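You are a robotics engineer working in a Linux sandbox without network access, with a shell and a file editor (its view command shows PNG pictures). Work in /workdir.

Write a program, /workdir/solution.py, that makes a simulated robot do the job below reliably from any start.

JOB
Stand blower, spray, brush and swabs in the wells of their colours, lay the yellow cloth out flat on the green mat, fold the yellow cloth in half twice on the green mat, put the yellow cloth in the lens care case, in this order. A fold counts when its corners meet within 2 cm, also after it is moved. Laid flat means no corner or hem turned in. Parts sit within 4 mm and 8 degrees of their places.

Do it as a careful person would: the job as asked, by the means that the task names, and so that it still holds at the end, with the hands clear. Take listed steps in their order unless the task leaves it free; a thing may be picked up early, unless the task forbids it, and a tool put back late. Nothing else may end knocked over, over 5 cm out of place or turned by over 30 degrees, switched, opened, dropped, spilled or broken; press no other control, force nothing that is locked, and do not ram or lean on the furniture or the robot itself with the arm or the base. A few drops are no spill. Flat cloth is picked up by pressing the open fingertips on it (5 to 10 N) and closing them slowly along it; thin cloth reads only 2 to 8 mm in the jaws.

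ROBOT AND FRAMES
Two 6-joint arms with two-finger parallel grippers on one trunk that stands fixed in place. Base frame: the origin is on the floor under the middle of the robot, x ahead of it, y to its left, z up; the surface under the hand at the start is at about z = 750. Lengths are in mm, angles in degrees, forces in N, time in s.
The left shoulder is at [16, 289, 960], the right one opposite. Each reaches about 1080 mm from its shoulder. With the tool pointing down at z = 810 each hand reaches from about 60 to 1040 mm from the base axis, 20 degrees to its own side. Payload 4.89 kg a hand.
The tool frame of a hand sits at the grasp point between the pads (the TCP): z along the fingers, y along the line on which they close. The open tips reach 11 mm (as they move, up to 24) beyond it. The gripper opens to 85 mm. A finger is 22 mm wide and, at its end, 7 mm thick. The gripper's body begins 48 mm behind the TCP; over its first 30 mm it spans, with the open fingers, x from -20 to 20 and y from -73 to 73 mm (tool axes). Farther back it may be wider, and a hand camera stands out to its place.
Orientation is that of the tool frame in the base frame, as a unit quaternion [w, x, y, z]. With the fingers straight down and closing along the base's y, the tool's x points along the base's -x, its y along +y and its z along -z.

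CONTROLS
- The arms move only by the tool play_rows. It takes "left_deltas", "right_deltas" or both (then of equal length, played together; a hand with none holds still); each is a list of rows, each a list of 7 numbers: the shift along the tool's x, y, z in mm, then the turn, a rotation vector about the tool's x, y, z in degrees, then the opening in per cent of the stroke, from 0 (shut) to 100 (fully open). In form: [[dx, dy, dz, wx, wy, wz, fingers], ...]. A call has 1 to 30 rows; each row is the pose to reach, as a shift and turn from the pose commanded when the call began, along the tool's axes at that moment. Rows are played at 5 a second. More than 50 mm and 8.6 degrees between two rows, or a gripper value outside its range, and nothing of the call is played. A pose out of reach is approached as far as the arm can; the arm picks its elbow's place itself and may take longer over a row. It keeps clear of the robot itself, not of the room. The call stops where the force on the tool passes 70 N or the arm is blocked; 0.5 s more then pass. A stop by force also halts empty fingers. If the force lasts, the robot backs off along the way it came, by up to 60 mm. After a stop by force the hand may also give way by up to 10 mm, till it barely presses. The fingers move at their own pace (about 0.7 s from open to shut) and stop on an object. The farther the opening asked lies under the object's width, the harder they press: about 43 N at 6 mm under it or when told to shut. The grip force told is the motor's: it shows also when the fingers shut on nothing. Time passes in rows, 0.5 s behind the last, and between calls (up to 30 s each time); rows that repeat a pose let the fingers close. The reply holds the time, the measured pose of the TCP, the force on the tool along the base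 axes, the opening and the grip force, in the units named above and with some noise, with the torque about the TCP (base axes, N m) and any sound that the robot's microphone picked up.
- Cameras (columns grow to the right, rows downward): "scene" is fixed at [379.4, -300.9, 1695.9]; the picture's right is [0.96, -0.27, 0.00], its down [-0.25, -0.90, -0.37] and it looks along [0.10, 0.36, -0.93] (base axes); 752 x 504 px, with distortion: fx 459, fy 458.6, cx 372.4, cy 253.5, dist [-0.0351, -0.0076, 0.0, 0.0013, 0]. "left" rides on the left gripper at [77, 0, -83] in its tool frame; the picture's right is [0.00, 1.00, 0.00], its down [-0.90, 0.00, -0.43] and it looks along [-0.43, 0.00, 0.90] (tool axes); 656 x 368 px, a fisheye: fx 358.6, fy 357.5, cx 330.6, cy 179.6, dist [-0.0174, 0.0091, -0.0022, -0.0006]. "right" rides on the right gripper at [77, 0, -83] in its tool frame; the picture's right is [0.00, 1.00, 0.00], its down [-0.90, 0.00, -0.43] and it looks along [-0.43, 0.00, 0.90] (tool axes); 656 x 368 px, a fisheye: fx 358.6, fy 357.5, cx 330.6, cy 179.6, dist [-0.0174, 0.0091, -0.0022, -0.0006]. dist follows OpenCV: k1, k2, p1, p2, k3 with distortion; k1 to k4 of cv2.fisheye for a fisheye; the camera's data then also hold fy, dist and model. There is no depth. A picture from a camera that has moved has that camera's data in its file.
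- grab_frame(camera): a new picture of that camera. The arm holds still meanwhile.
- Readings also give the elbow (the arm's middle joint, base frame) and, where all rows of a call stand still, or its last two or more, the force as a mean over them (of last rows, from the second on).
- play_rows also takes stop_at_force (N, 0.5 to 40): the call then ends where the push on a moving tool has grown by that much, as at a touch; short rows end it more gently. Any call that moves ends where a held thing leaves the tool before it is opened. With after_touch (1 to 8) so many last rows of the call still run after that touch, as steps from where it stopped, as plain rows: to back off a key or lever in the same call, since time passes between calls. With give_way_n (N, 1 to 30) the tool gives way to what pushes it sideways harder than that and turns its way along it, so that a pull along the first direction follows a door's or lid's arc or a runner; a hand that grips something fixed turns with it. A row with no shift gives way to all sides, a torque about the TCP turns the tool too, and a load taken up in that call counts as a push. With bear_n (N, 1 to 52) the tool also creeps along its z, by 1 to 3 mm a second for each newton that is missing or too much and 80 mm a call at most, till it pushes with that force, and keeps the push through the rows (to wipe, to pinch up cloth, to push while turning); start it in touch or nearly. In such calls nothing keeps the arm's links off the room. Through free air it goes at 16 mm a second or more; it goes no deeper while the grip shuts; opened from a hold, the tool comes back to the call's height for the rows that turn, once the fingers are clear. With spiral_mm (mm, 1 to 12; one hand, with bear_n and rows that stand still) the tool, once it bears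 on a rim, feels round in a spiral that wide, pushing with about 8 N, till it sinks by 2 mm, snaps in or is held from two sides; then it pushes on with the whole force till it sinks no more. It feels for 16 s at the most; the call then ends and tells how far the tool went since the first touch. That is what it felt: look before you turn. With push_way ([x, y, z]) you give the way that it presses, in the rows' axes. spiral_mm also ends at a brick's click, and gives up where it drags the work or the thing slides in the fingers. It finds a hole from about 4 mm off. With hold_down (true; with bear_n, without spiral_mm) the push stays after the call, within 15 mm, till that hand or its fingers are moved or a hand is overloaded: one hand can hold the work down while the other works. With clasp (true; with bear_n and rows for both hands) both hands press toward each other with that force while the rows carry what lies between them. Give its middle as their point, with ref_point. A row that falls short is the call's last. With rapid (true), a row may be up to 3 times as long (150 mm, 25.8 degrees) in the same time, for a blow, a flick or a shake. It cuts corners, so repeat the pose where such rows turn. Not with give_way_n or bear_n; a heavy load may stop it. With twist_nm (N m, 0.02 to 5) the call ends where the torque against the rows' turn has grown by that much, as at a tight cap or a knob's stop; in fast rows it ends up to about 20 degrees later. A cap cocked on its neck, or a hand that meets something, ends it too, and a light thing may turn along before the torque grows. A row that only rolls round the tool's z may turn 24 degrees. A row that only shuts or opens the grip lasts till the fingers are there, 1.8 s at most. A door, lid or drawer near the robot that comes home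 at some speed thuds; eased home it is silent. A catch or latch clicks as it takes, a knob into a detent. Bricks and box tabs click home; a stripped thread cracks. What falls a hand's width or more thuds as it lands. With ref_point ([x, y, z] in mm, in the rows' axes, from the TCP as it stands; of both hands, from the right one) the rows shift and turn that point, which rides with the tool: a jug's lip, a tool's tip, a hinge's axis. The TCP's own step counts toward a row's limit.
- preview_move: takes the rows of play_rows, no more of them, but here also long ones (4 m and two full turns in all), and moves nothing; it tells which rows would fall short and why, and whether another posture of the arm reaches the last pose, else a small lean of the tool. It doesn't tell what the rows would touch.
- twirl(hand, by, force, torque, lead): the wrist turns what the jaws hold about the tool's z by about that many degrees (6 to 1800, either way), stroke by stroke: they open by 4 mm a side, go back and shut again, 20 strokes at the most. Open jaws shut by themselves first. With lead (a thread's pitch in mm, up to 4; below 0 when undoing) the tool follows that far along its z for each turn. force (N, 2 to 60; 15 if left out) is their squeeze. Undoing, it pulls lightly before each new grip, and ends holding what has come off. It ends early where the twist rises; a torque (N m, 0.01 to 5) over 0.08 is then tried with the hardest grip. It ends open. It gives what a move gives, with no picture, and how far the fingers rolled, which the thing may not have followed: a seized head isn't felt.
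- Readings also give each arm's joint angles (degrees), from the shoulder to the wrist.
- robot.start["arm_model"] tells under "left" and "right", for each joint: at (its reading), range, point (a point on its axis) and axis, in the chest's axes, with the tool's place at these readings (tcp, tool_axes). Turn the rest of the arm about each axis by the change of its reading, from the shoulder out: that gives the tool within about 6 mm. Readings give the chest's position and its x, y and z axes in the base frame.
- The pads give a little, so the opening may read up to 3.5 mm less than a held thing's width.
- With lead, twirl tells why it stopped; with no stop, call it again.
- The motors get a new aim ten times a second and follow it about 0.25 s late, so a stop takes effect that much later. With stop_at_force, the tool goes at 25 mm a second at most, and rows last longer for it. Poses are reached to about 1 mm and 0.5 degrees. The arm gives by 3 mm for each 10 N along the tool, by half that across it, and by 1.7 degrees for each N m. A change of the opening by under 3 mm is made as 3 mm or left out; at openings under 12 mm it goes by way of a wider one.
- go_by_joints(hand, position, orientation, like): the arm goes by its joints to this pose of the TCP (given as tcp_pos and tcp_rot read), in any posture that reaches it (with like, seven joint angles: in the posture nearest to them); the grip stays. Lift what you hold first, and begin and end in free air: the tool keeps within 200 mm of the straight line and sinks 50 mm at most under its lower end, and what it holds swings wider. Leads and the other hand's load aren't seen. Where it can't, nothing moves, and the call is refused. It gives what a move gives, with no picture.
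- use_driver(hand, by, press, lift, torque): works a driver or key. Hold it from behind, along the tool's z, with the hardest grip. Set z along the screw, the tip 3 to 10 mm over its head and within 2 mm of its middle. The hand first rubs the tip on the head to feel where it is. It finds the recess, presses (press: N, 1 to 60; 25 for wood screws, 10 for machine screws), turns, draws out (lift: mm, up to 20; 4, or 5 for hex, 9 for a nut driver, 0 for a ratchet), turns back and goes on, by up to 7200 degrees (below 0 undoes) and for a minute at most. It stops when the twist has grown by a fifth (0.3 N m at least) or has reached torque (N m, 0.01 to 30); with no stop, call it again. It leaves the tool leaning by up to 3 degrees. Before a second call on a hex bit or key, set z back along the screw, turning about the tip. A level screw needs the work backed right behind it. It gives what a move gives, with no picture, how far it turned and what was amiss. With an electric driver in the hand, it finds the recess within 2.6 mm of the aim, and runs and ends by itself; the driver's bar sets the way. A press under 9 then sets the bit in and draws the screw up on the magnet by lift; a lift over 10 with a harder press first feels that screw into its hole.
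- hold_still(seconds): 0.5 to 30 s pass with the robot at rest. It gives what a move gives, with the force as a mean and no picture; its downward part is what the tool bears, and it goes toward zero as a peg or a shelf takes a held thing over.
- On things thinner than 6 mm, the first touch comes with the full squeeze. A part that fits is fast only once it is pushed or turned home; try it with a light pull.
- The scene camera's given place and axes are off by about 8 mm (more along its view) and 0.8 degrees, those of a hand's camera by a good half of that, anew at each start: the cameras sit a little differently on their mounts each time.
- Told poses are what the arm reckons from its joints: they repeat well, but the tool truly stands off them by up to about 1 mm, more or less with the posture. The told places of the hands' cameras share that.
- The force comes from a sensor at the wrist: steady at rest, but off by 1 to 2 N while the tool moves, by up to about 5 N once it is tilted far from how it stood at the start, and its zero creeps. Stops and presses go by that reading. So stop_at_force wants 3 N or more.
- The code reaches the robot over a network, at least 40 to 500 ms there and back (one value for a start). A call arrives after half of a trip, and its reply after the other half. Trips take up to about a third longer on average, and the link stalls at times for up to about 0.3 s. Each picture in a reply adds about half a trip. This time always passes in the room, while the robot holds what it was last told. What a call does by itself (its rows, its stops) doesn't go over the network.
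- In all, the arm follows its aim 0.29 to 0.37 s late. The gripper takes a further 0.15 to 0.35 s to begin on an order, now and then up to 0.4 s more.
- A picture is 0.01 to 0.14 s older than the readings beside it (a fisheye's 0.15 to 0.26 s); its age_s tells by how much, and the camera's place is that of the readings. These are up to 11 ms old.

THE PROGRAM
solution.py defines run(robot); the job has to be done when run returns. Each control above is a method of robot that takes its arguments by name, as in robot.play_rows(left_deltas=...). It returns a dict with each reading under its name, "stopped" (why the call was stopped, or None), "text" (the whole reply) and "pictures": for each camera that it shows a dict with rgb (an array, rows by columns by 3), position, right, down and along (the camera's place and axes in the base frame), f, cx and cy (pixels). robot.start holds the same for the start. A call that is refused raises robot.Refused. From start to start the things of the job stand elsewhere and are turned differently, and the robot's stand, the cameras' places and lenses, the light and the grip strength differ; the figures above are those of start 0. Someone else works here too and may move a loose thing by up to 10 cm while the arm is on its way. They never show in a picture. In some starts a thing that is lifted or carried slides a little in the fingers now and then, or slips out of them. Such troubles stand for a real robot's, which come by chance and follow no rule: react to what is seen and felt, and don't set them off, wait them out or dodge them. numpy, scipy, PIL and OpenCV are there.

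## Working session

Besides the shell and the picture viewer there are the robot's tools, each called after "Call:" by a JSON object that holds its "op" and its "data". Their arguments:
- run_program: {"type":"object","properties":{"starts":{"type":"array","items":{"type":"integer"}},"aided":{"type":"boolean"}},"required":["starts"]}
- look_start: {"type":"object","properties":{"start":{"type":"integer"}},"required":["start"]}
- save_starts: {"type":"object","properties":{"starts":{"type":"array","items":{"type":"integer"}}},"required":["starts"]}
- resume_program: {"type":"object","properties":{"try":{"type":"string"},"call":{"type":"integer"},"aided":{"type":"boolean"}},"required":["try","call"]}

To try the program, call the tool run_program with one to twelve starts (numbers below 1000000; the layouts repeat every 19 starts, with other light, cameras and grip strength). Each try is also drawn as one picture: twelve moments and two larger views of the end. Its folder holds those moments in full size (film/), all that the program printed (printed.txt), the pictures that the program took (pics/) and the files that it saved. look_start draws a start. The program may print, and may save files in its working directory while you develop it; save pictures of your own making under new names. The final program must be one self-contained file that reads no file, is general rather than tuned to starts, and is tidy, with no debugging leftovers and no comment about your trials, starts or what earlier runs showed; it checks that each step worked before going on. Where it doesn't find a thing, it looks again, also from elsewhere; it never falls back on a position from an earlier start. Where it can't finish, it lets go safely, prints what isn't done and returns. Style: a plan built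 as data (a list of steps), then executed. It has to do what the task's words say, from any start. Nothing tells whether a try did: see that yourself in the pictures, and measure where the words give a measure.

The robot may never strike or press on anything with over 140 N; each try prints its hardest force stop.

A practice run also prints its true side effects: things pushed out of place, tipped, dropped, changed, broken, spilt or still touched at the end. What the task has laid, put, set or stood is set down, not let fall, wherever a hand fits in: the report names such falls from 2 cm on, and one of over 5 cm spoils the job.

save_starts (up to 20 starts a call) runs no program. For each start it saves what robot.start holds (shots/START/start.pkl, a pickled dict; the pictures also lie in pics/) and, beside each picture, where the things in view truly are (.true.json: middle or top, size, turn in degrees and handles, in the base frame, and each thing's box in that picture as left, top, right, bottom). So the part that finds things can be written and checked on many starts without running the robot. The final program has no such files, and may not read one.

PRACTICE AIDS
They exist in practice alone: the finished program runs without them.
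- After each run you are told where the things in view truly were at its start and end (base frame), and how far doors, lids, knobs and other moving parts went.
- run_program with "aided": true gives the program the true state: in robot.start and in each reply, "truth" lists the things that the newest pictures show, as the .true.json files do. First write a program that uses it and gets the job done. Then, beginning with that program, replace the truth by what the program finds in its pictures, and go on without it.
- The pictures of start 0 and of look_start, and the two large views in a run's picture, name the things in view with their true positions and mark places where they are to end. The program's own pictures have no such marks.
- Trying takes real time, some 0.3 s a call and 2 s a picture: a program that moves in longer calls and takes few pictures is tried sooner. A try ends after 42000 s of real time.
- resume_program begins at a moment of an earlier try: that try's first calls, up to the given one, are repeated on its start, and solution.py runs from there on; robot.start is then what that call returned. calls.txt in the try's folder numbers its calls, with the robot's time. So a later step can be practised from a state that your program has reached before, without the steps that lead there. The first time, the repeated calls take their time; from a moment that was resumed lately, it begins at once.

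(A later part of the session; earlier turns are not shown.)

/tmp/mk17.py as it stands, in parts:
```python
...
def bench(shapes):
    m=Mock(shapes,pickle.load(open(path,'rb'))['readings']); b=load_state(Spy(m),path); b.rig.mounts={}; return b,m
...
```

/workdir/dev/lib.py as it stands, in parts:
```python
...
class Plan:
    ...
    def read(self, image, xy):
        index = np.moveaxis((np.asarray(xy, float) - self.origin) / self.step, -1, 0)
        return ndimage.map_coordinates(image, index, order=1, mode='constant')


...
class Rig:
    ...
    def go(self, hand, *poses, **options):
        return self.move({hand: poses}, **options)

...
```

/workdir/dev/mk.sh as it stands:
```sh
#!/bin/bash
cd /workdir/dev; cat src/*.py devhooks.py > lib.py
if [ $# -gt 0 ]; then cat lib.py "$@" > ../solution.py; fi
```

```bash
cd /workdir; cat dev/src/50_cloth.py | head -330
```

```text
# ---------------------------------------------------------------- handling cloth

TABLE_EDGE = MAT_SIZE[0] / 2 + 6     # from the middle of the mat


class Spoiled(Exception):
    """The cloth is out of shape and has to be laid out anew."""


def cloth_home(bench):
    return bench.on_mat(0, -8)


def search_cloth(bench):
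    """Roughly where the cloth is, from views of the whole work place."""
    plans = [Plan(view, bench.mat.middle, 650, TABLE_Z + 10, 5.0) for view in bench.overview()]
    patch = largest_patch(np.any([is_colour(p.rgb, 'yellow') & p.seen for p in plans], axis=0))
    if patch.sum() < 120:
        raise Trouble('the yellow cloth is not in sight')
    return plans[0].xy[patch].mean(axis=0)


def see_cloth(bench, near):
    """The cloth from above: with both hands' cameras where both arms reach, else with the nearer one."""
    rig = bench.rig
    for attempt, height in enumerate((1200, 1320, 1250, 1350)):
        near = search_cloth(bench) if attempt == 2 else near
        poses = {hand: camera_over(near + [0, OUTWARD[hand] * 130], height, 0.0, 0.3 * (height - TABLE_Z)) for hand in HANDS}
        if all(rig.reaches(hand, pose) for hand, pose in poses.items()) and norm(near - bench.mat.middle) < 170:
            rig.move({hand: rig.over(hand, pose, CLEAR_Z) for hand, pose in poses.items()}, hold=2)
            views = [rig.view(hand) for hand in HANDS]
        else:
            hand = HANDS[int(near[1] < 0)]
            bench.park(other(hand))
            views = [bench.look_at(hand, near, height)]
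        level = CASE_FLOOR_Z if in_case(bench, near) else MAT_Z
        cloth = find_cloth(views, near, level)
        if cloth:
            bench.cloth = cloth
            note_cloth(cloth)
            return cloth
        part = find_cloth(views[:1], near, level, whole=False)
        near = part.middle if part else near
    raise Trouble('the yellow cloth cannot be seen as a whole')


def touch_down(rig, grips, force, level=MAT_Z):
    """Presses open fingertips on the cloth."""
    def above(rise):
        return {hand: grip._replace(pos=at(grip.pos, level + tip_reach(grip.gap) + rise)) for hand, grip in grips.items()}

    height = min(CLEAR_Z, *(rig.aim[hand].pos[2] for hand in grips))
    rig.move({hand: rig.over(hand, pose, height) for hand, pose in above(45).items()})
    rig.move({hand: [pose] for hand, pose in above(7).items()}, step=20, hold=1)
    rig.move({hand: [rig.aim[hand]] for hand in grips}, hold=5, bear_n=force)


def shut_on_cloth(rig, hands, force, shut=0.0):
    """Shuts the pressing fingers slowly and lifts them a little; True if each hand has cloth."""
    try:
        rig.move({hand: [rig.changed(hand, gap=max(rig.aim[hand].gap * k / 4, shut)) for k in (3, 2, 1, 0)] for hand in hands},
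                 bear_n=force)
        pressed = [rig.width(hand) for hand in hands]
        rig.move({hand: [rig.changed(hand, 14)] for hand in hands}, hold=2)
    except Slipped:
        return False
    note('PINCH', pressed, [rig.width(hand) for hand in hands])
    return all(rig.pinches(hand) for hand in hands)


def pinch(rig, grips, level=MAT_Z):
    touch_down(rig, grips, 7, level)
    if shut_on_cloth(rig, grips, 7):
        return True
    release(rig, grips, 40, level)
    return False


def release(rig, hands, gap, level=MAT_Z, height=3):
    """Lets cloth go with the fingertips at a small height over it, and rises."""
    rig.move({hand: [rig.changed(hand, pos=at(rig.aim[hand].pos, level + 24 + height))] for hand in hands}, step=15)
    rig.move({hand: [rig.changed(hand, gap=gap)] for hand in hands}, hold=2)
    rig.move({hand: [rig.changed(hand, 25), rig.changed(hand, 70)] for hand in hands}, step=25)


def tips_at(pose, xy, z, lean=(0.0, 0.0)):
    """A pose changed so that its fingertips, leaning, are at a place."""
    pose = pose._replace(lean=np.asarray(lean, float))
    return pose._replace(pos=at(xy, z) - tip_reach(pose.gap) * rotation(pose).apply([0, 0, 1]))


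def tip_of(pose):
    return pose.pos + tip_reach(pose.gap) * rotation(pose).apply([0, 0, 1])


def give_up_hold(bench):
    """After a slip or a stop: lays on the mat what a hand still holds, and clears the hands."""
    rig = bench.rig
    for hand in HANDS:
        rig.sync(hand)
    holders = [hand for hand in HANDS if rig.pinches(hand)][:1]
    with contextlib.suppress(Slipped, Blocked):
        for hand in holders:
            free = other(hand)
            rig.go(free, rig.changed(free, gap=30.0), hold=2)
            rig.go(free, rig.changed(free, pos=rig.aim[free].pos + [0, OUTWARD[free] * 60, 30]), step=20)
            bench.park(free)
            over_mat = rig.changed(hand, pos=at(bench.on_mat(-60, 0), 1030), lean=(0.0, 0.0))
            rig.go(hand, *rig.over(hand, over_mat, 1030), over_mat._replace(pos=at(bench.on_mat(70, 0), 800)), step=30)
            release(rig, [hand], 40)
            return
    clear_hands(bench)


def together(*stations):
    """Paths for each hand from a row of poses for all of them."""
    return {hand: [station[hand] for station in stations] for hand in stations[0]}


# ---------------------------------------------------------------- laying the cloth flat

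def free_grip(bench, xy, gap, *later):
    """A hand and a pose to pinch at a place, from which it also reaches some later places."""
    rig = bench.rig
    options = [(hand, Pose(at(xy, CLEAR_Z), yaw, gap)) for hand in HANDS for yaw in (0.0, 45.0, -45.0, 90.0, -90.0)]
    options = [(hand, pose) for hand, pose in options
               if all(rig.reaches(hand, pose._replace(pos=at(p, CLEAR_Z))) for p in (xy, *later))]
    if not options:
        raise Trouble('the yellow cloth is out of reach')
    return max(options, key=lambda o: min(hand_clearance(bench, xy, o[1].yaw), 30) - 0.01 * abs(o[1].yaw)
               + 0.001 * OUTWARD[o[0]] * xy[1])


def inside_point(cloth, way, depth=22):
    """The place well inside the outline that lies farthest along a direction."""
    contour = cloth.outline.astype(np.float32)
    places = cloth.middle + grid((180, 4), (180, 4))
    depths = np.array([cv2.pointPolygonTest(contour, place, True) for place in places.tolist()])
    places = places[depths >= min(depth, depths.max())]
    return places[(places @ way).argmax()]


def tow(bench, cloth):
    """Draws the cloth by its leading end on to the middle of the mat."""
    rig = bench.rig
    shift = cloth_home(bench) - cloth.outline.mean(axis=0)
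    xy = inside_point(cloth, shift)
    hand, grip = free_grip(bench, xy, 44.0, xy + shift)
    bench.park(other(hand))
    if not pinch(rig, {hand: grip}):
        return cloth.middle
    rig.go(hand, rig.changed(hand, pos=at(xy + shift * 0.1, 800)), rig.changed(hand, pos=at(xy + shift, 795)), step=20)
    release(rig, [hand], 50)
    return cloth_home(bench)


def hang_out(bench, cloth, choice):
    """Lifts the cloth by one place so that it falls open, and trails it on to the mat."""
    rig = bench.rig
    boxed = in_case(bench, cloth.middle)
    corners = sorted(cloth.corners, key=trueness, reverse=True)
    if boxed or not corners:
        xy = inside_point(cloth, bench.case.middle - cloth.middle, 45)
    else:
        corner = corners[choice % len(corners)]
        xy = corner.tip + unit(corner.inward) * 22
    start, end = bench.on_mat(-20, -170), bench.on_mat(-20, 110)
    hand, grip = free_grip(bench, xy, 36.0, start, end)
    bench.park(other(hand))
    if not pinch(rig, {hand: grip}, CASE_FLOOR_Z if boxed else MAT_Z):
        return cloth.middle
    stations = [(xy, 1130), (start, 1130), (start, 1080), (end, 800)]
    rig.go(hand, *[rig.changed(hand, pos=at(*station)) for station in stations], step=25)
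    release(rig, [hand], 42)
    return cloth_home(bench)


def trueness(corner):
    """How likely a pointed place is one of the cloth's own corners, not the end of a fold."""
    return np.exp(-((corner.angle - 85) / 45) ** 2) / (1 + max(corner.rise - 0.5, 0) / 3)


def hem_grips(bench, first, second, lay):
    """Grips on the two ends of a hem that will lead along the heading `lay`, and the turn that this takes."""
    outward = heading(second.tip - first.tip) - 90
    turn = wrap(lay - outward)
    ends = dict(zip(HANDS, (second, first) if unit(lay)[0] > 0 else (first, second)))
    grips = {}
    for hand, corner in ends.items():
        square = outward + (135 if corner is first else -135)
        skew = np.clip(wrap(corner.inward - square), -22, 22)
        depth = 21 if corner.angle > 65 else 30
        grips[hand] = Pose(at(corner.tip + unit(corner.inward) * depth, CLEAR_Z),
                           bench.mat.angle - 90 * OUTWARD[hand] - turn + skew, 34.0)
    apart = norm(grips['left'].pos - grips['right'].pos)
    fits = abs(turn) < 115 and apart > 115 and all(bench.rig.reaches(hand, grip) for hand, grip in grips.items())
    return (grips, turn) if fits else None


def best_hem(bench, cloth, tried):
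    """The grips, turn and laying direction for the two corners that most likely end one hem."""
    options = []
    for first, second in itertools.permutations(cloth.corners, 2):
        chord = second.tip - first.tip
        if norm(chord) > CLOTH_SIDE + 14:
            continue
        beyond = cloth.outline.take(first.index + np.arange((second.index - first.index) % len(cloth.outline)), axis=0, mode='wrap')
        skews = [wrap(first.inward - heading(chord) - 45), wrap(second.inward - heading(chord) - 135)]
        merit = (trueness(first) + trueness(second) + ramp(norm(chord), 150, 240) + ramp(norm(chord), 228, 240) / 2
                 - 4 * max(area_of(beyond), 0) / cloth.area - np.abs(skews).sum() / 120
                 - sum(norm(first.tip - a) + norm(second.tip - b) < 70 for a, b in tried))
        for way, cost in ((0, 0.0), (180, -0.6 if is_spread(cloth) else 0.25)):
            lay = bench.mat.angle + way
            if found := hem_grips(bench, first, second, lay):
                options.append((merit - cost - abs(found[1]) / 600, *found, lay, (first.tip, second.tip)))
    note('hems', [(round(float(o[0]), 2), int(o[2]), int(o[3]), np.int32(o[4]).tolist()) for o in sorted(options, key=lambda o: -o[0])[:4]])
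    return max(options, key=lambda option: option[0], default=None)


def spread(bench, grips, turn, lay):
    """Lifts the pinched hem, draws it taut and trails the cloth out over the mat.

    Either way one hem passes the table's front edge, which combs it out: the trailing hem on the way out, and on the
    way in the held one, which is let go beyond the edge.
    """
    rig = bench.rig
    home, way = cloth_home(bench), unit(lay)
    begin = {hand: rig.aim[hand] for hand in HANDS}
    middle, span = (begin['left'].pos + begin['right'].pos)[:2] / 2, norm(begin['left'].pos - begin['right'].pos)
    across = bench.mat.angle + 90

    def holding(xy, z, apart, share=1.0):
        side = unit(across - turn * (1 - share)) * apart / 2
        return {hand: Pose(at(xy + OUTWARD[hand] * side, z),
                           share * (across - 90 - 90 * OUTWARD[hand]) + (1 - share) * begin[hand].yaw, 0.0) for hand in HANDS}

    hanging, slack = home - way * 60, np.clip(span - 8, 150, 195)
    rig.move(together(*[holding(middle + (hanging - middle) * k, 830 + 240 * k, span + (slack - span) * k, k)
                        for k in np.linspace(0, 1, 7)]), step=35, hold=1)
    rig.move(together(holding(hanging, 1070, 330)), step=4, stop_at_force=3)
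    span = norm(rig.pos('left') - rig.pos('right')) - 3
    note('TAUT', span, rig.width('left'), rig.width('right'), 'lay', lay)
    if not all(rig.pinches(hand) for hand in HANDS):
        raise Slipped('the yellow cloth')
    if way[0] > 0:
        back, end = home - way * (MAT_SIZE[0] / 2 + 25), home + way * 83
        stations = [(hanging, 1070), (back, 1060), (back, 830), (back + way * 40, 800), (end - way * 30, 797)]
    else:
        back, end = home - way * 160, bench.on_mat(-TABLE_EDGE - V['hook'], -8)
        while not all(rig.reaches(hand, pose) for hand, pose in holding(back, 1030, span).items()):
            back = back + way * 10
        stations = [(hanging, 1070), (back, 1030), (back + way * 15, 995), (back + way * 60, 975), (end - way * 85, 805)]
    rig.move(together(*[holding(xy, z, span) for xy, z in stations], holding(end, 788, span)), step=25)
    release(rig, HANDS, 44, height=12 if way[0] > 0 else V['air'])


def draw_in(bench, cloth):
    """Presses on the cloth by its far corners and draws it from the table's edge to the middle of the mat."""
    rig = bench.rig
    far = cloth.outline[turned(cloth.outline - cloth.middle, -cloth.angle)[:, 0] > cloth.size[0] / 2 - 25].mean(axis=0)
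    grips = {hand: Pose(at(far + turned([-24, OUTWARD[hand] * 90], cloth.angle), CLEAR_Z), cloth.angle - 90 * OUTWARD[hand], 0.0)
             for hand in HANDS}
    touch_down(rig, grips, 5)
    goals = {hand: bench.on_mat(CLOTH_SIDE / 2 - 25, OUTWARD[hand] * 90 - 8) for hand in HANDS}
    rig.move({hand: [Pose(at(goals[hand], rig.aim[hand].pos[2]), bench.mat.angle - 90 * OUTWARD[hand], 0.0)] for hand in HANDS},
             step=5, hold=1, bear_n=5)
    rig.move({hand: [rig.changed(hand, 45)] for hand in HANDS}, step=20)


def is_spread(cloth):
    tips = np.array([c.tip for c in cloth.corners if abs(c.angle - 90) < 28]).reshape(-1, 2)
    return len(tips) >= 3 and cloth.size.min() > 205 and cloth.size.max() < 270 and cloth.area > 0.8 * CLOTH_SIDE ** 2


def overhang(bench, xy):
    """How far places are beyond the table's front edge."""
    return -TABLE_EDGE - turned(xy - bench.mat.middle, -bench.mat.angle)[..., 0]


def is_on_mat(bench, cloth):
    return box_distance(cloth.outline, bench.mat.middle, MAT_SIZE, bench.mat.angle).max() < 2


def lay_flat(bench):
    near = bench.cloth.middle if bench.cloth else bench.heap.mean(axis=0) if len(bench.heap) else search_cloth(bench)
    tried, stale, widest, drawn = [], 0, 0.0, False
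    for attempt in range(ROUNDS):
        cloth = see_cloth(bench, near)
        if is_flat(cloth, 0.8 * attempt) and is_on_mat(bench, cloth):
            return
        stale, widest = (0, cloth.area) if cloth.area > 1.04 * widest else (stale + 1, widest)
        near = cloth_home(bench)
        try:
            if in_case(bench, cloth.middle):
                near = hang_out(bench, cloth, attempt)
            elif norm(cloth.outline.mean(axis=0) - near) > 110:
                near = tow(bench, cloth)
            elif not drawn and is_spread(cloth) and abs(cloth.angle - bench.mat.angle) < 20 and overhang(bench, cloth.outline).max() > -12:
                drawn, stale = True, stale - 1
                draw_in(bench, cloth)
            elif (stale < 4 or is_spread(cloth)) and (hem := best_hem(bench, cloth, tried)):
                _, grips, turn, lay, ends = hem
                tried, drawn = tried[-1:] + [ends], False
                if pinch(bench.rig, grips):
                    spread(bench, grips, turn, lay)
                    tried = []
            else:
                near, stale, widest = hang_out(bench, cloth, attempt), 0, 0.0
        except (Slipped, Blocked) as mishap:
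            note('MISHAP', mishap)
            give_up_hold(bench)
    raise Trouble('the yellow cloth does not lie flat')


# ---------------------------------------------------------------- folding

def box_corner(cloth, x, y):
    return cloth.middle + turned(cloth.size / 2 * [x, y], cloth.angle)


def corner_of(cloth, x, y):
    """The outline's corner by a corner of its rectangle."""
    corner = corner_near(cloth, box_corner(cloth, x, y), 22)
    return corner.tip if corner else box_corner(cloth, x, y)


def edge_along(cloth, start, way):
    """Where a line from a place inside the cloth crosses its outline."""
```

```bash
cd /workdir; cat dev/src/50_cloth.py | tail -n +331; cat dev/src/90_main.py; cat dev/mock.py
```

```text
    offsets = cloth.outline - start
    ahead = offsets[(offsets @ way > 0) & (np.abs(cross(way, offsets)) < 9)] @ way
    if not len(ahead):
        raise Spoiled
    return start + way * np.median(ahead)


def is_strip(cloth):
    return (np.abs(cloth.size - [CLOTH_SIDE / 2, CLOTH_SIDE]) < [V.get('tol', 14), 16]).all() and cloth.area > 0.86 * cloth.size.prod()


def is_packet(cloth):
    return (np.abs(cloth.size - CLOTH_SIDE / 2) < V.get('tol', 24)).all() and cloth.area > 0.8 * cloth.size.prod()


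def fold_once(bench):
    """Lifts the cloth by the middles of its side hems, so that it hangs in half, and lays it down, fold farthest."""
    rig = bench.rig
    for gap in (40.0, 46.0, 52.0, 42.0):
        cloth = bench.cloth
        if not is_flat(cloth, 8):
            raise Spoiled
        middles = {hand: (corner_of(cloth, -1, OUTWARD[hand]) + corner_of(cloth, 1, OUTWARD[hand])) / 2 for hand in HANDS}
        angle = heading(middles['left'] - middles['right']) - 90
        grips = {hand: Pose(at(middles[hand] - unit(angle + 90) * OUTWARD[hand] * 16, CLEAR_Z), angle - 90 * OUTWARD[hand], gap)
                 for hand in HANDS}
        if still_there(bench, grips) and pinch(rig, grips):
            break
        see_cloth(bench, cloth.middle)
    else:
        raise Spoiled
    half = norm(grips['left'].pos - grips['right'].pos) / 2

    def holding(x, rise):
        return {hand: Pose(at(bench.on_mat(x, OUTWARD[hand] * half - 8), MAT_Z + 24 + rise), bench.mat.angle - 90 * OUTWARD[hand], 0.0)
                for hand in HANDS}

    rig.move({hand: [rig.changed(hand, pos=at(rig.aim[hand].pos, CLEAR_Z))] for hand in HANDS}, step=25)
    rig.move(together(holding(-130, 125)), step=25, hold=3)
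    rig.move(together(holding(-120, 102), holding(-30, 24), holding(28, 11)), step=15, hold=1)
    release(rig, HANDS, 30)
    strip = see_cloth(bench, bench.on_mat(-30, 0))
    note('GAPS fold1', gaps(ct('fold1')), strip.size)
    if not is_strip(strip):
        raise Spoiled


def still_there(bench, poses):
    """Goes over some grips and looks whether the cloth's outline is where it was last seen."""
    rig, cloth = bench.rig, bench.cloth
    rig.move({hand: rig.over(hand, pose, CLEAR_Z) for hand, pose in poses.items()}, hold=2)
    for hand, pose in poses.items():
        plan = Plan(rig.view(hand), pose.pos, 110, MAT_Z + 2, 2.0)
        inside = np.zeros(plan.seen.shape, np.uint8)
        cv2.fillPoly(inside, [np.int32((cloth.outline - plan.origin)[:, ::-1] / plan.step)], 1)
        differs = ndimage.binary_opening((is_colour(plan.rgb, 'yellow') != inside) & plan.seen, np.ones((7, 7)))
        note('differs', differs.sum() * 4)
        if differs.sum() * plan.step ** 2 > 600:
            return False
    return True


def push_out(bench, spot, over, angle, sides, gap):
    """Pushes folded cloth by its far fold till it lies at an angle with a spot of it beyond the table's edge.

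    The fingers' sides push, with their tips on the mat; `sides` tells for each hand where along the fold.
    """
    rig, cloth = bench.rig, bench.cloth
    begin = heading(corner_of(cloth, -1, 1) - corner_of(cloth, -1, -1)) - 90
    contacts = np.array([edge_along(cloth, cloth.middle + unit(begin + 90) * side, unit(begin)) for side in sides.values()])
    goals = spot + turned(contacts - spot, angle - begin) - unit(bench.mat.angle) * (over - overhang(bench, spot))
    goals -= unit(bench.mat.angle + 90) * ((goals - contacts).mean(axis=0) @ unit((angle + begin) / 2 + 90))
    starts = {hand: Pose(at(xy + unit(begin) * 23, CLEAR_Z), begin, gap) for hand, xy in zip(sides, contacts)}
    if not still_there(bench, starts):
        return
    touch_down(rig, starts, 2.5)
    rig.move({hand: [Pose(at(xy + unit(way) * 11, rig.pos(hand)[2] - 0.2), way, gap) for xy, way in ((contact, begin), (goal, angle))]
              for hand, contact, goal in zip(sides, contacts, goals)}, step=5, hold=1)
    spy(rig, list(sides)[0])
    rig.move({hand: [rig.changed(hand, pos=rig.aim[hand].pos + at(unit(angle) * back, rise)) for back, rise in ((7, 2), (12, 80))]
              for hand in sides}, step=20)


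def take_by_faces(bench, hand, spot, inward, yaw, lean):
    """Takes all layers of cloth that stands out over the table's edge, one finger above and one below; True if it has them."""
    rig = bench.rig
    place = spot + inward * (overhang(bench, spot) + 3) / (inward @ unit(bench.mat.angle))
    shut = tips_at(Pose(None, yaw, 0.0), place, MAT_Z + 5, inward * lean)
    grip = shut._replace(gap=54.0)
    rig.go(hand, *rig.over(hand, backed(grip, 50), CLEAR_Z), hold=1)
    f0 = rig.force(hand)
    rig.go(hand, grip, step=15, hold=2)
    spy(rig, hand); note('ATGRIP', rig.pos(hand) - grip.pos, rig.force(hand) - f0)
    rig.go(hand, *[grip._replace(gap=gap) for gap in (42, 30, 18, 0)], hold=2)
    note('FACE', rig.width(hand), rig.pos(hand) - grip.pos, rig.force(hand) - f0); spy(rig, hand); ct('gripped')
    if rig.pinches(hand):
        rig.aim[hand] = shut
        return True
    rig.go(hand, grip, hold=2)
    rig.go(hand, backed(grip, 50), step=15)
    return False


def take_fold(rig, hand, edge, outward, yaw):
    """Pinches a fold: one finger presses on the cloth inside it and the other sweeps in along the mat."""
    grip = Pose(at(edge - outward * 5, CLEAR_Z), yaw, 34.0)
    rig.go(hand, *rig.over(hand, grip, 960))
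    touch_down(rig, {hand: grip}, 6)
    begin = rig.aim[hand]
    rig.go(hand, *[begin._replace(pos=begin.pos - at(outward * (34 - max(gap, 2)) / 2, 0), gap=gap)
                   for gap in (*np.repeat([29, 24, 18, 13], 2), 2, 0)], bear_n=6)
    rig.go(hand, rig.changed(hand, 3), hold=1)
    note('HELPER', rig.width(hand)); spy(rig, hand); ct('helper')


def open_away(rig, hand, inward, gap, back):
    """Opens a leaning hand over the ground and draws its lower finger out from between the layers."""
    rig.go(hand, rig.changed(hand, gap=gap), hold=3)
    spy(rig, hand); ct('opened')
    rig.go(hand, *[rig.changed(hand, pos=rig.aim[hand].pos + at(-inward * out, rise))
                   for out, rise in ((back / 2, 1), (back, 12), (back + 5, 50))], step=10)
    rig.go(hand, rig.changed(hand, 70, lean=(0.0, 0.0)))


def fold_again(bench):
    """Pushes the strip's left corners over the table's edge, takes that end there and turns it over on to the right end."""
    rig = bench.rig
    bench.park('right')
    slant, lean = next((pair for pair in ((V['slant'], 50), (V['slant'], 42), (25, 40)) if turns_over(bench, *pair)), (30, 35))
    note('SLANT', slant, lean)
    for _ in range(6):
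        strip = bench.cloth
        if not is_strip(strip):
            raise Spoiled
        left, right = corner_of(strip, -1, 1), corner_of(strip, -1, -1)
        angle = heading(left - right) - 90
        across, along = unit(angle), unit(angle - 90)
        spot = left + along * 16
        note('OVER', overhang(bench, spot), angle)
        if overhang(bench, spot) < V['over'] - 4:
            push_out(bench, spot, V['over'], bench.mat.angle + slant, {'left': 92, 'right': -92}, 28.0)
        else:
            bench.park('right')
            if take_by_faces(bench, 'left', spot, across, angle + 90, lean):
                break
        see_cloth(bench, bench.on_mat(-80, 0)); note('GAPS pushed', gaps(ct('pushed')), bench.cloth.size)
    else:
        raise Spoiled
    hands = ['left']
    if V['lean2'] is not None:
        take_fold(rig, 'right', edge_along(strip, left + along * 15 + across * 60, across), across, angle - 90)
        hands = HANDS
    begin = {hand: rig.aim[hand] for hand in HANDS}

    def arch(turn):
        shift = along * (norm(left - right) - 32) * (1 - unit(turn)[0]) / 2
        z = MAT_Z + 5 + 15 * turn / 180 + 72 * unit(turn)[1]
        poses = {'left': tips_at(Pose(None, angle + 90 - turn, 0.0), tip_of(begin['left'])[:2] + shift, z, across * lean),
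                 'right': tips_at(begin['right'], tip_of(begin['right'])[:2] + shift, z, -along * (V['lean2'] or 0) * max(turn - 54, 0) / 126)}
        return {hand: poses[hand] for hand in hands}

    rig.move(together(*map(arch, (15, 30, 50, 70, 90))), step=15, hold=1); spy(rig, 'left'); rig.view('scene'); ct('arch')
    rig.move(together(*map(arch, (110, 130, 150, 165, 180))), step=12, hold=1); spy(rig, 'left'); note('GAPS down', gaps(ct('down')))
    if 'right' in hands:
        rig.go('right', rig.changed('right', gap=30.0), hold=2)
        rig.go('right', backed(rig.aim['right'], 40), rig.changed('right', pos=rig.aim['right'].pos + at(along * 130, 130), lean=(0.0, 0.0)), step=20)
        spy(rig, 'right'); ct('helper off')
    open_away(rig, 'left', across, 40.0, 25)
    packet = see_cloth(bench, box_corner(strip, 0, -0.5))
    note('GAPS fold2', gaps(ct('fold2')), packet.size)
    if not is_packet(packet):
        raise Spoiled


def turns_over(bench, slant, lean):
    """Whether the left arm, leaning, can turn over the end of a strip that lies slanted at the table's edge."""
    angle = bench.mat.angle + slant
    arch = [tips_at(Pose(None, angle + 90 - turn, 0.0), bench.on_mat(-TABLE_EDGE, 92) + unit(angle - 90) * 212 * turn / 180,
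                    MAT_Z + 5 + 80 * unit(turn)[1], unit(angle) * lean) for turn in range(0, 181, 45)]
    return bench.rig.can_follow('left', [*bench.rig.over('left', backed(arch[0], 50), CLEAR_Z), *arch])


# ---------------------------------------------------------------- packing

# Balls round the gripper and its camera, in the tool's axes: x, y, z, radius.
HAND_BALLS = np.array([(0, 25, -10, 14), (0, -25, -10, 14), (0, 48, -58, 24), (0, -48, -58, 24),
                       (0, 0, -105, 48), (0, 0, -165, 48), (77, 0, -92, 32)], float)


def hand_room(bench, pose):
    """The room between a hand in any pose and the things that stand about."""
    balls = pose.pos + rotation(pose).apply(HAND_BALLS[:, :3])
    return min((np.min(np.hypot(np.maximum(norm(balls[:, :2] - place) - radius, 0), np.maximum(balls[:, 2] - top, 0)) - HAND_BALLS[:, 3])
                for place, radius, top in obstacles(bench)), default=100.0)


def tray_path(bench, way, roll):
    """Poses that lower the hanging packet into the tray and trail it out there, the fingers pointing along a heading."""
    tray = on_case(bench.case, TRAY_MIDDLE) + unit(way - 90) * (CLOTH_SIDE / 4 - V['spot'])
    return [tips_at(Pose(None, way + roll, 0.0), tray + unit(way) * ahead, CASE_FLOOR_Z + rise, unit(way) * 35)
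            for ahead, rise in ((72, 227), (72, 122), (64, 100), (-20, 32), (-36, 20))]


def tray_way(bench, hand, rolls):
    """The heading and the roll of the hand with which the packet is best laid in the tray."""
    options = []
    for way, roll in itertools.product(wrap(bench.case.angle + np.arange(0, 360, 90)), rolls):
        path = tray_path(bench, way, roll)
        if all(bench.rig.reaches(hand, pose) for pose in path):
            options.append((min(*(hand_room(bench, pose) for pose in path), 25) - 0.1 * abs(way - 10) - 0.01 * roll, way, roll))
    note('ways', np.round(options).tolist())
    if not options:
        raise Trouble('the lens care case is out of reach')
    return max(options)[1:]


def pack(bench):
    """Pushes the packet's corners over the table's edge, takes all four layers there and trails it into the tray."""
    rig, hand = bench.rig, 'left'
    bench.park(other(hand))
    locate_case(bench, hand)
    _, roll = tray_way(bench, hand, (-90, 90))
    for _ in range(6):
        packet = bench.cloth
        if not is_packet(packet):
            raise Spoiled
        bench.park(other(hand))
        angle = heading(corner_of(packet, -1, 1) - corner_of(packet, -1, -1)) - 90
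        inward = unit(angle)
        spot = edge_along(packet, corner_of(packet, -1, -1) + turned([30, V['spot']], angle), -inward)
        note('OVER2', overhang(bench, spot), angle)
        if overhang(bench, spot) < V['over2'] - 4:
            push_out(bench, spot, V['over2'], bench.mat.angle - 3, {hand: 0}, 64.0)
        elif take_by_faces(bench, hand, spot, inward, angle + roll, 45):
            break
        see_cloth(bench, packet.middle); note('GAPS pushed2', gaps(ct('pushed2')), bench.cloth.size)
    else:
        raise Spoiled
    begin, bench.busy = rig.aim[hand], hand
    rig.go(hand, *[tips_at(begin, tip_of(begin)[:2] + inward * ahead, MAT_Z + rise, inward * lean)
                   for ahead, rise, lean in ((5, 25, 45), (40, 80, 40), (85, 130, 35), (85, 230, 35))], step=20, hold=2)
    spy(rig, hand); rig.view('scene'); note('GAPS hang', gaps(ct('hang')), rig.width(hand))
    way, _ = tray_way(bench, hand, [roll])
    rig.go(hand, tray_path(bench, way, roll)[0], step=30, hold=2)
    bench.case = find_case([rig.view(hand), rig.view('scene')], bench.case.middle, 130) or bench.case
    path = tray_path(bench, *tray_way(bench, hand, [roll]))
    rig.go(hand, *path[:2], step=20, hold=3); spy(rig, hand); ct('over tray')
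    rig.go(hand, *path[2:], step=12, hold=1); spy(rig, hand); note('GAPS laid', gaps(ct('laid')), rig.force(hand))
    bench.busy = None
    open_away(rig, hand, path[-1].lean / norm(path[-1].lean), 36.0, 10)
    check_packed(bench)


def check_packed(bench):
    bench.park('right')
    tray = on_case(bench.case, TRAY_MIDDLE)
    view = bench.look_at('left', tray, 1080)
    case = locate_case(bench, 'left', view)
    bench.cloth = packet = find_cloth([view], tray, CASE_FLOOR_Z) or see_cloth(bench, tray)
    note_cloth(packet); note('GAPS tray', gaps(ct('tray')), packet.size)
    if not is_packet(packet) or box_distance(packet.outline, on_case(case, TRAY_MIDDLE), TRAY_SIZE, case.angle).max() > 0:
        raise Spoiled


# ---------------------------------------------------------------- the plan

# again: the step to go back to when this one finds the cloth out of shape.
Step = namedtuple('Step', 'name action again', defaults=[None])
MAKE_ROOM = 'make room on the mat'
PLAN = [
    Step('look over the table', survey),
    *[Step(f'stand the {item.name} in its well', functools.partial(stand_item, item=item)) for item in ITEMS],
    Step(MAKE_ROOM, make_room),
    Step('check the items before the cloth', check_items),
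    Step('lay the cloth out flat', lay_flat, MAKE_ROOM),
    Step('fold the cloth in half', fold_once, MAKE_ROOM),
    Step('fold the cloth in half again', fold_again, MAKE_ROOM),
    Step('put the cloth in the case', pack, MAKE_ROOM),
    Step('put the case back in its place', case_back),
    Step('check the items', check_items),
    Step('check the cloth', check_packed, MAKE_ROOM),
]
SETBACKS = 4


def execute(bench, plan):
    """Does the steps in their order and tells the names of those that are not done."""
    names = [step.name for step in plan]
    index, setbacks = 0, 0
    while index < len(plan):
        step = plan[index]
        try:
            step.action(bench)
            note('DONE', step.name); save_state(bench, str(index))
            index += 1
        except (Spoiled, Slipped, Blocked) as mishap:
            note('SETBACK', step.name, repr(mishap), traceback.format_exc()[-400:])
            if not isinstance(mishap, Spoiled):
                give_up_hold(bench)
            setbacks += 1
            if setbacks > SETBACKS:
                break
            index = names.index(step.again or step.name)
        except (Trouble, bench.rig.robot.Refused) as trouble:
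            print(f'Cannot {step.name}: {trouble}')
            break
    return names[index:]


def run(robot):
    bench = Bench(robot)
    undone = execute(bench, PLAN)
    with contextlib.suppress(Trouble, Slipped, Blocked, robot.Refused):
        if undone:
            give_up_hold(bench)
            case_back(bench)
        bench.park(*HANDS)
    print('Not done: ' + '; '.join(undone) if undone else 'The job is done.')
import sys, os; sys.path.insert(0,'/workdir'); sys.path.insert(0,'/workdir/dev')
os.makedirs('/tmp/mock_start%s'%(sys.argv[1] if len(sys.argv)>1 else 0),exist_ok=True); os.chdir('/tmp/mock_start%s'%(sys.argv[1] if len(sys.argv)>1 else 0))
import lib; from lib import *
st=pickle.load(open('/workdir/shots/7/start.pkl','rb'))
CAM=np.array([[0,1,0],[-.9026,0,-.4305],[-.4305,0,.9026]]).T
class Mock:
    class Refused(Exception): pass
    def __init__(s,shapes,readings):
        s.start={**st,**readings}; s.r={k:v for k,v in s.start.items() if k!='pictures'}; s.shapes=shapes; s.t=0; s.held=False
    def pose(s,h):
        w,x,y,z=s.r[h+'_tcp_rot']; return np.array(s.r[h+'_tcp_pos'],float),Rot.from_quat([x,y,z,w])
    def play_rows(s,**k):
        stopped=None
        for h in HANDS:
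            rows=k.get(h+'_deltas')
            if not rows: continue
            assert 1<=len(rows)<=30
            p,R=s.pose(h); last=(np.zeros(3),Rot.identity())
            if 'stop_at_force' in k: rows=rows[:max(len(rows)//5,1)]; stopped='touch'
            for r in rows:
                q=Rot.from_rotvec(r[3:6],degrees=True)
                assert norm(r[:3]-last[0])<=50 and np.degrees((last[1].inv()*q).magnitude())<=8.6,(r,last)
                last=(np.array(r[:3]),q)
            p=p+R.apply(last[0]); R=R*last[1]; g=rows[-1][6]*.85
            if 'bear_n' in k: p[2]=777
            if p[2]<772: print('LOW',h,p)
            if g==0: s.held=True
            if g>0 and s.held and s.r[h+'_width']<3: s.held=False; s.shapes=s.shapes[1:] or s.shapes
            x,y,z,w=R.as_quat(); s.r.update({h+'_tcp_pos':p.tolist(),h+'_tcp_rot':[w,x,y,z],h+'_width':max(g,2.)})
        s.t+=len(k.get("left_deltas") or k["right_deltas"])*.2+.7
        return {**s.r,'stopped':stopped,'text':'','time_s':s.t}
    def grab_frame(s,camera):
        pic=dict(st['pictures'][camera])
        if camera!='scene':
            p,R=s.pose(camera); pic['position']=p+R.apply([77,0,-83]); A=R.as_matrix()@CAM
            pic['right'],pic['down'],pic['along']=A.T
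        v=View(pic); H,W=v.rgb.shape[:2]; px=np.stack(np.meshgrid(np.arange(W),np.arange(H)),-1).reshape(-1,2)
        xy=v.on_level(px,754); im=np.zeros((H*W,3),np.uint8)+[110,50,35]
        im[box_distance(xy,[544,10],MAT_SIZE)<0]=[70,140,95]
        poly=s.shapes[0]
        if s.held and len(s.shapes)==3: poly=box_corners([545,55],[124,150],2)
        im=im.reshape(H,W,3).astype(np.uint8)
        if len(poly)==4: poly=np.concatenate([np.linspace(a,b,30) for a,b in zip(poly,np.roll(poly,-1,0))])
        uv=v.project(np.column_stack([poly,np.full(len(poly),754)])); uv=uv[uv[:,0]>-999]
        if len(uv): cv2.fillPoly(im,[np.int32(uv*16)],(230,185,50),shift=4)
        pic['rgb']=im
        return {'pictures':{camera:pic},'time_s':s.t}
def rec(n):
    d=pickle.load(open(f'/workdir/runs/{n}_right.pkl','rb')); t=[x for x in d['truth'] if x['name']=='yellow cloth'][0]; m=[x for x in d['truth'] if x['name']=='green mat'][0]
    return find_cloth([View(d['pic'],d['mount'])],t['centre'][:2]).outline[::2]-m['top'][:2]+[544,10]
if __name__=='__main__':
    shapes=[rec('007_start64/v106'),rec('007_start64/v117'),rec('007_start49/v161'),rec('007_start73/v178'),rec('007_start64/v137')+[0,20],box_corners([545,5],[124,246],2),box_corners([545,66],[128,130],2),box_corners([550,290],[128,130],-19)]
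    path='/workdir/runs/007_start64/state_room.pkl'
    b=load_state(Spy(Mock(shapes,pickle.load(open(path,'rb'))['readings'])),path); b.rig.mounts={}
    lib.locate_case=lambda bench,hand,view=None: bench.case
    for f in (lay_flat,fold_once,fold_again,pack): f(b); print('done',f.__name__,DEV['t'])
    hang_out(b,b.cloth,0); b.cloth=see_cloth(b,b.cloth.middle); give_up_hold(b); print(search_cloth(b))
```

```bash
cd /workdir; python - <<'E'
s=open('/tmp/mk17.py').read()
s=s.replace("# items\n","# items\n_sz=lib.seize\ndef sz(bench,hand,item,grip):\n    bench.rig.go(hand,grip); bench.rig.go(hand,grip._replace(gap=item.width-7)); bench.loose.pop(item.name,None); bench.busy=hand; return True\nlib.seize=sz\n")
open('/tmp/mk17.py','w').write(s)
E
dev/mk.sh e17.py; time python /tmp/mk17.py 2>&1 | tail -40; grep -E 'ways|SLANT|cloth gap' /tmp/mock_start133/log.txt | cut -c1-300
```

```text
done lay_flat 111
done fold_once 30
done fold_again 71
done fold_p6 69
done pack 57
 fetched [572.14   8.98] left 45.00000000000003
upright True [572.14   8.98] 0.4
upright True [530.74 -54.84] 0.0
 fetched [512.14  68.98] left 0.0
upright True [512.14  68.98] 0.4
upright True [492.14 -51.02] 0.0
 fetched [472.14 -31.02] left 90.0
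upright True [472.14 -31.02] 0.4
[482.0, -317.00000000000824, 851.0999999999951]
True
[259 3.9|6] cloth gap -1.0
real	0m6.482s
user	0m10.034s
sys	0m0.568s
```

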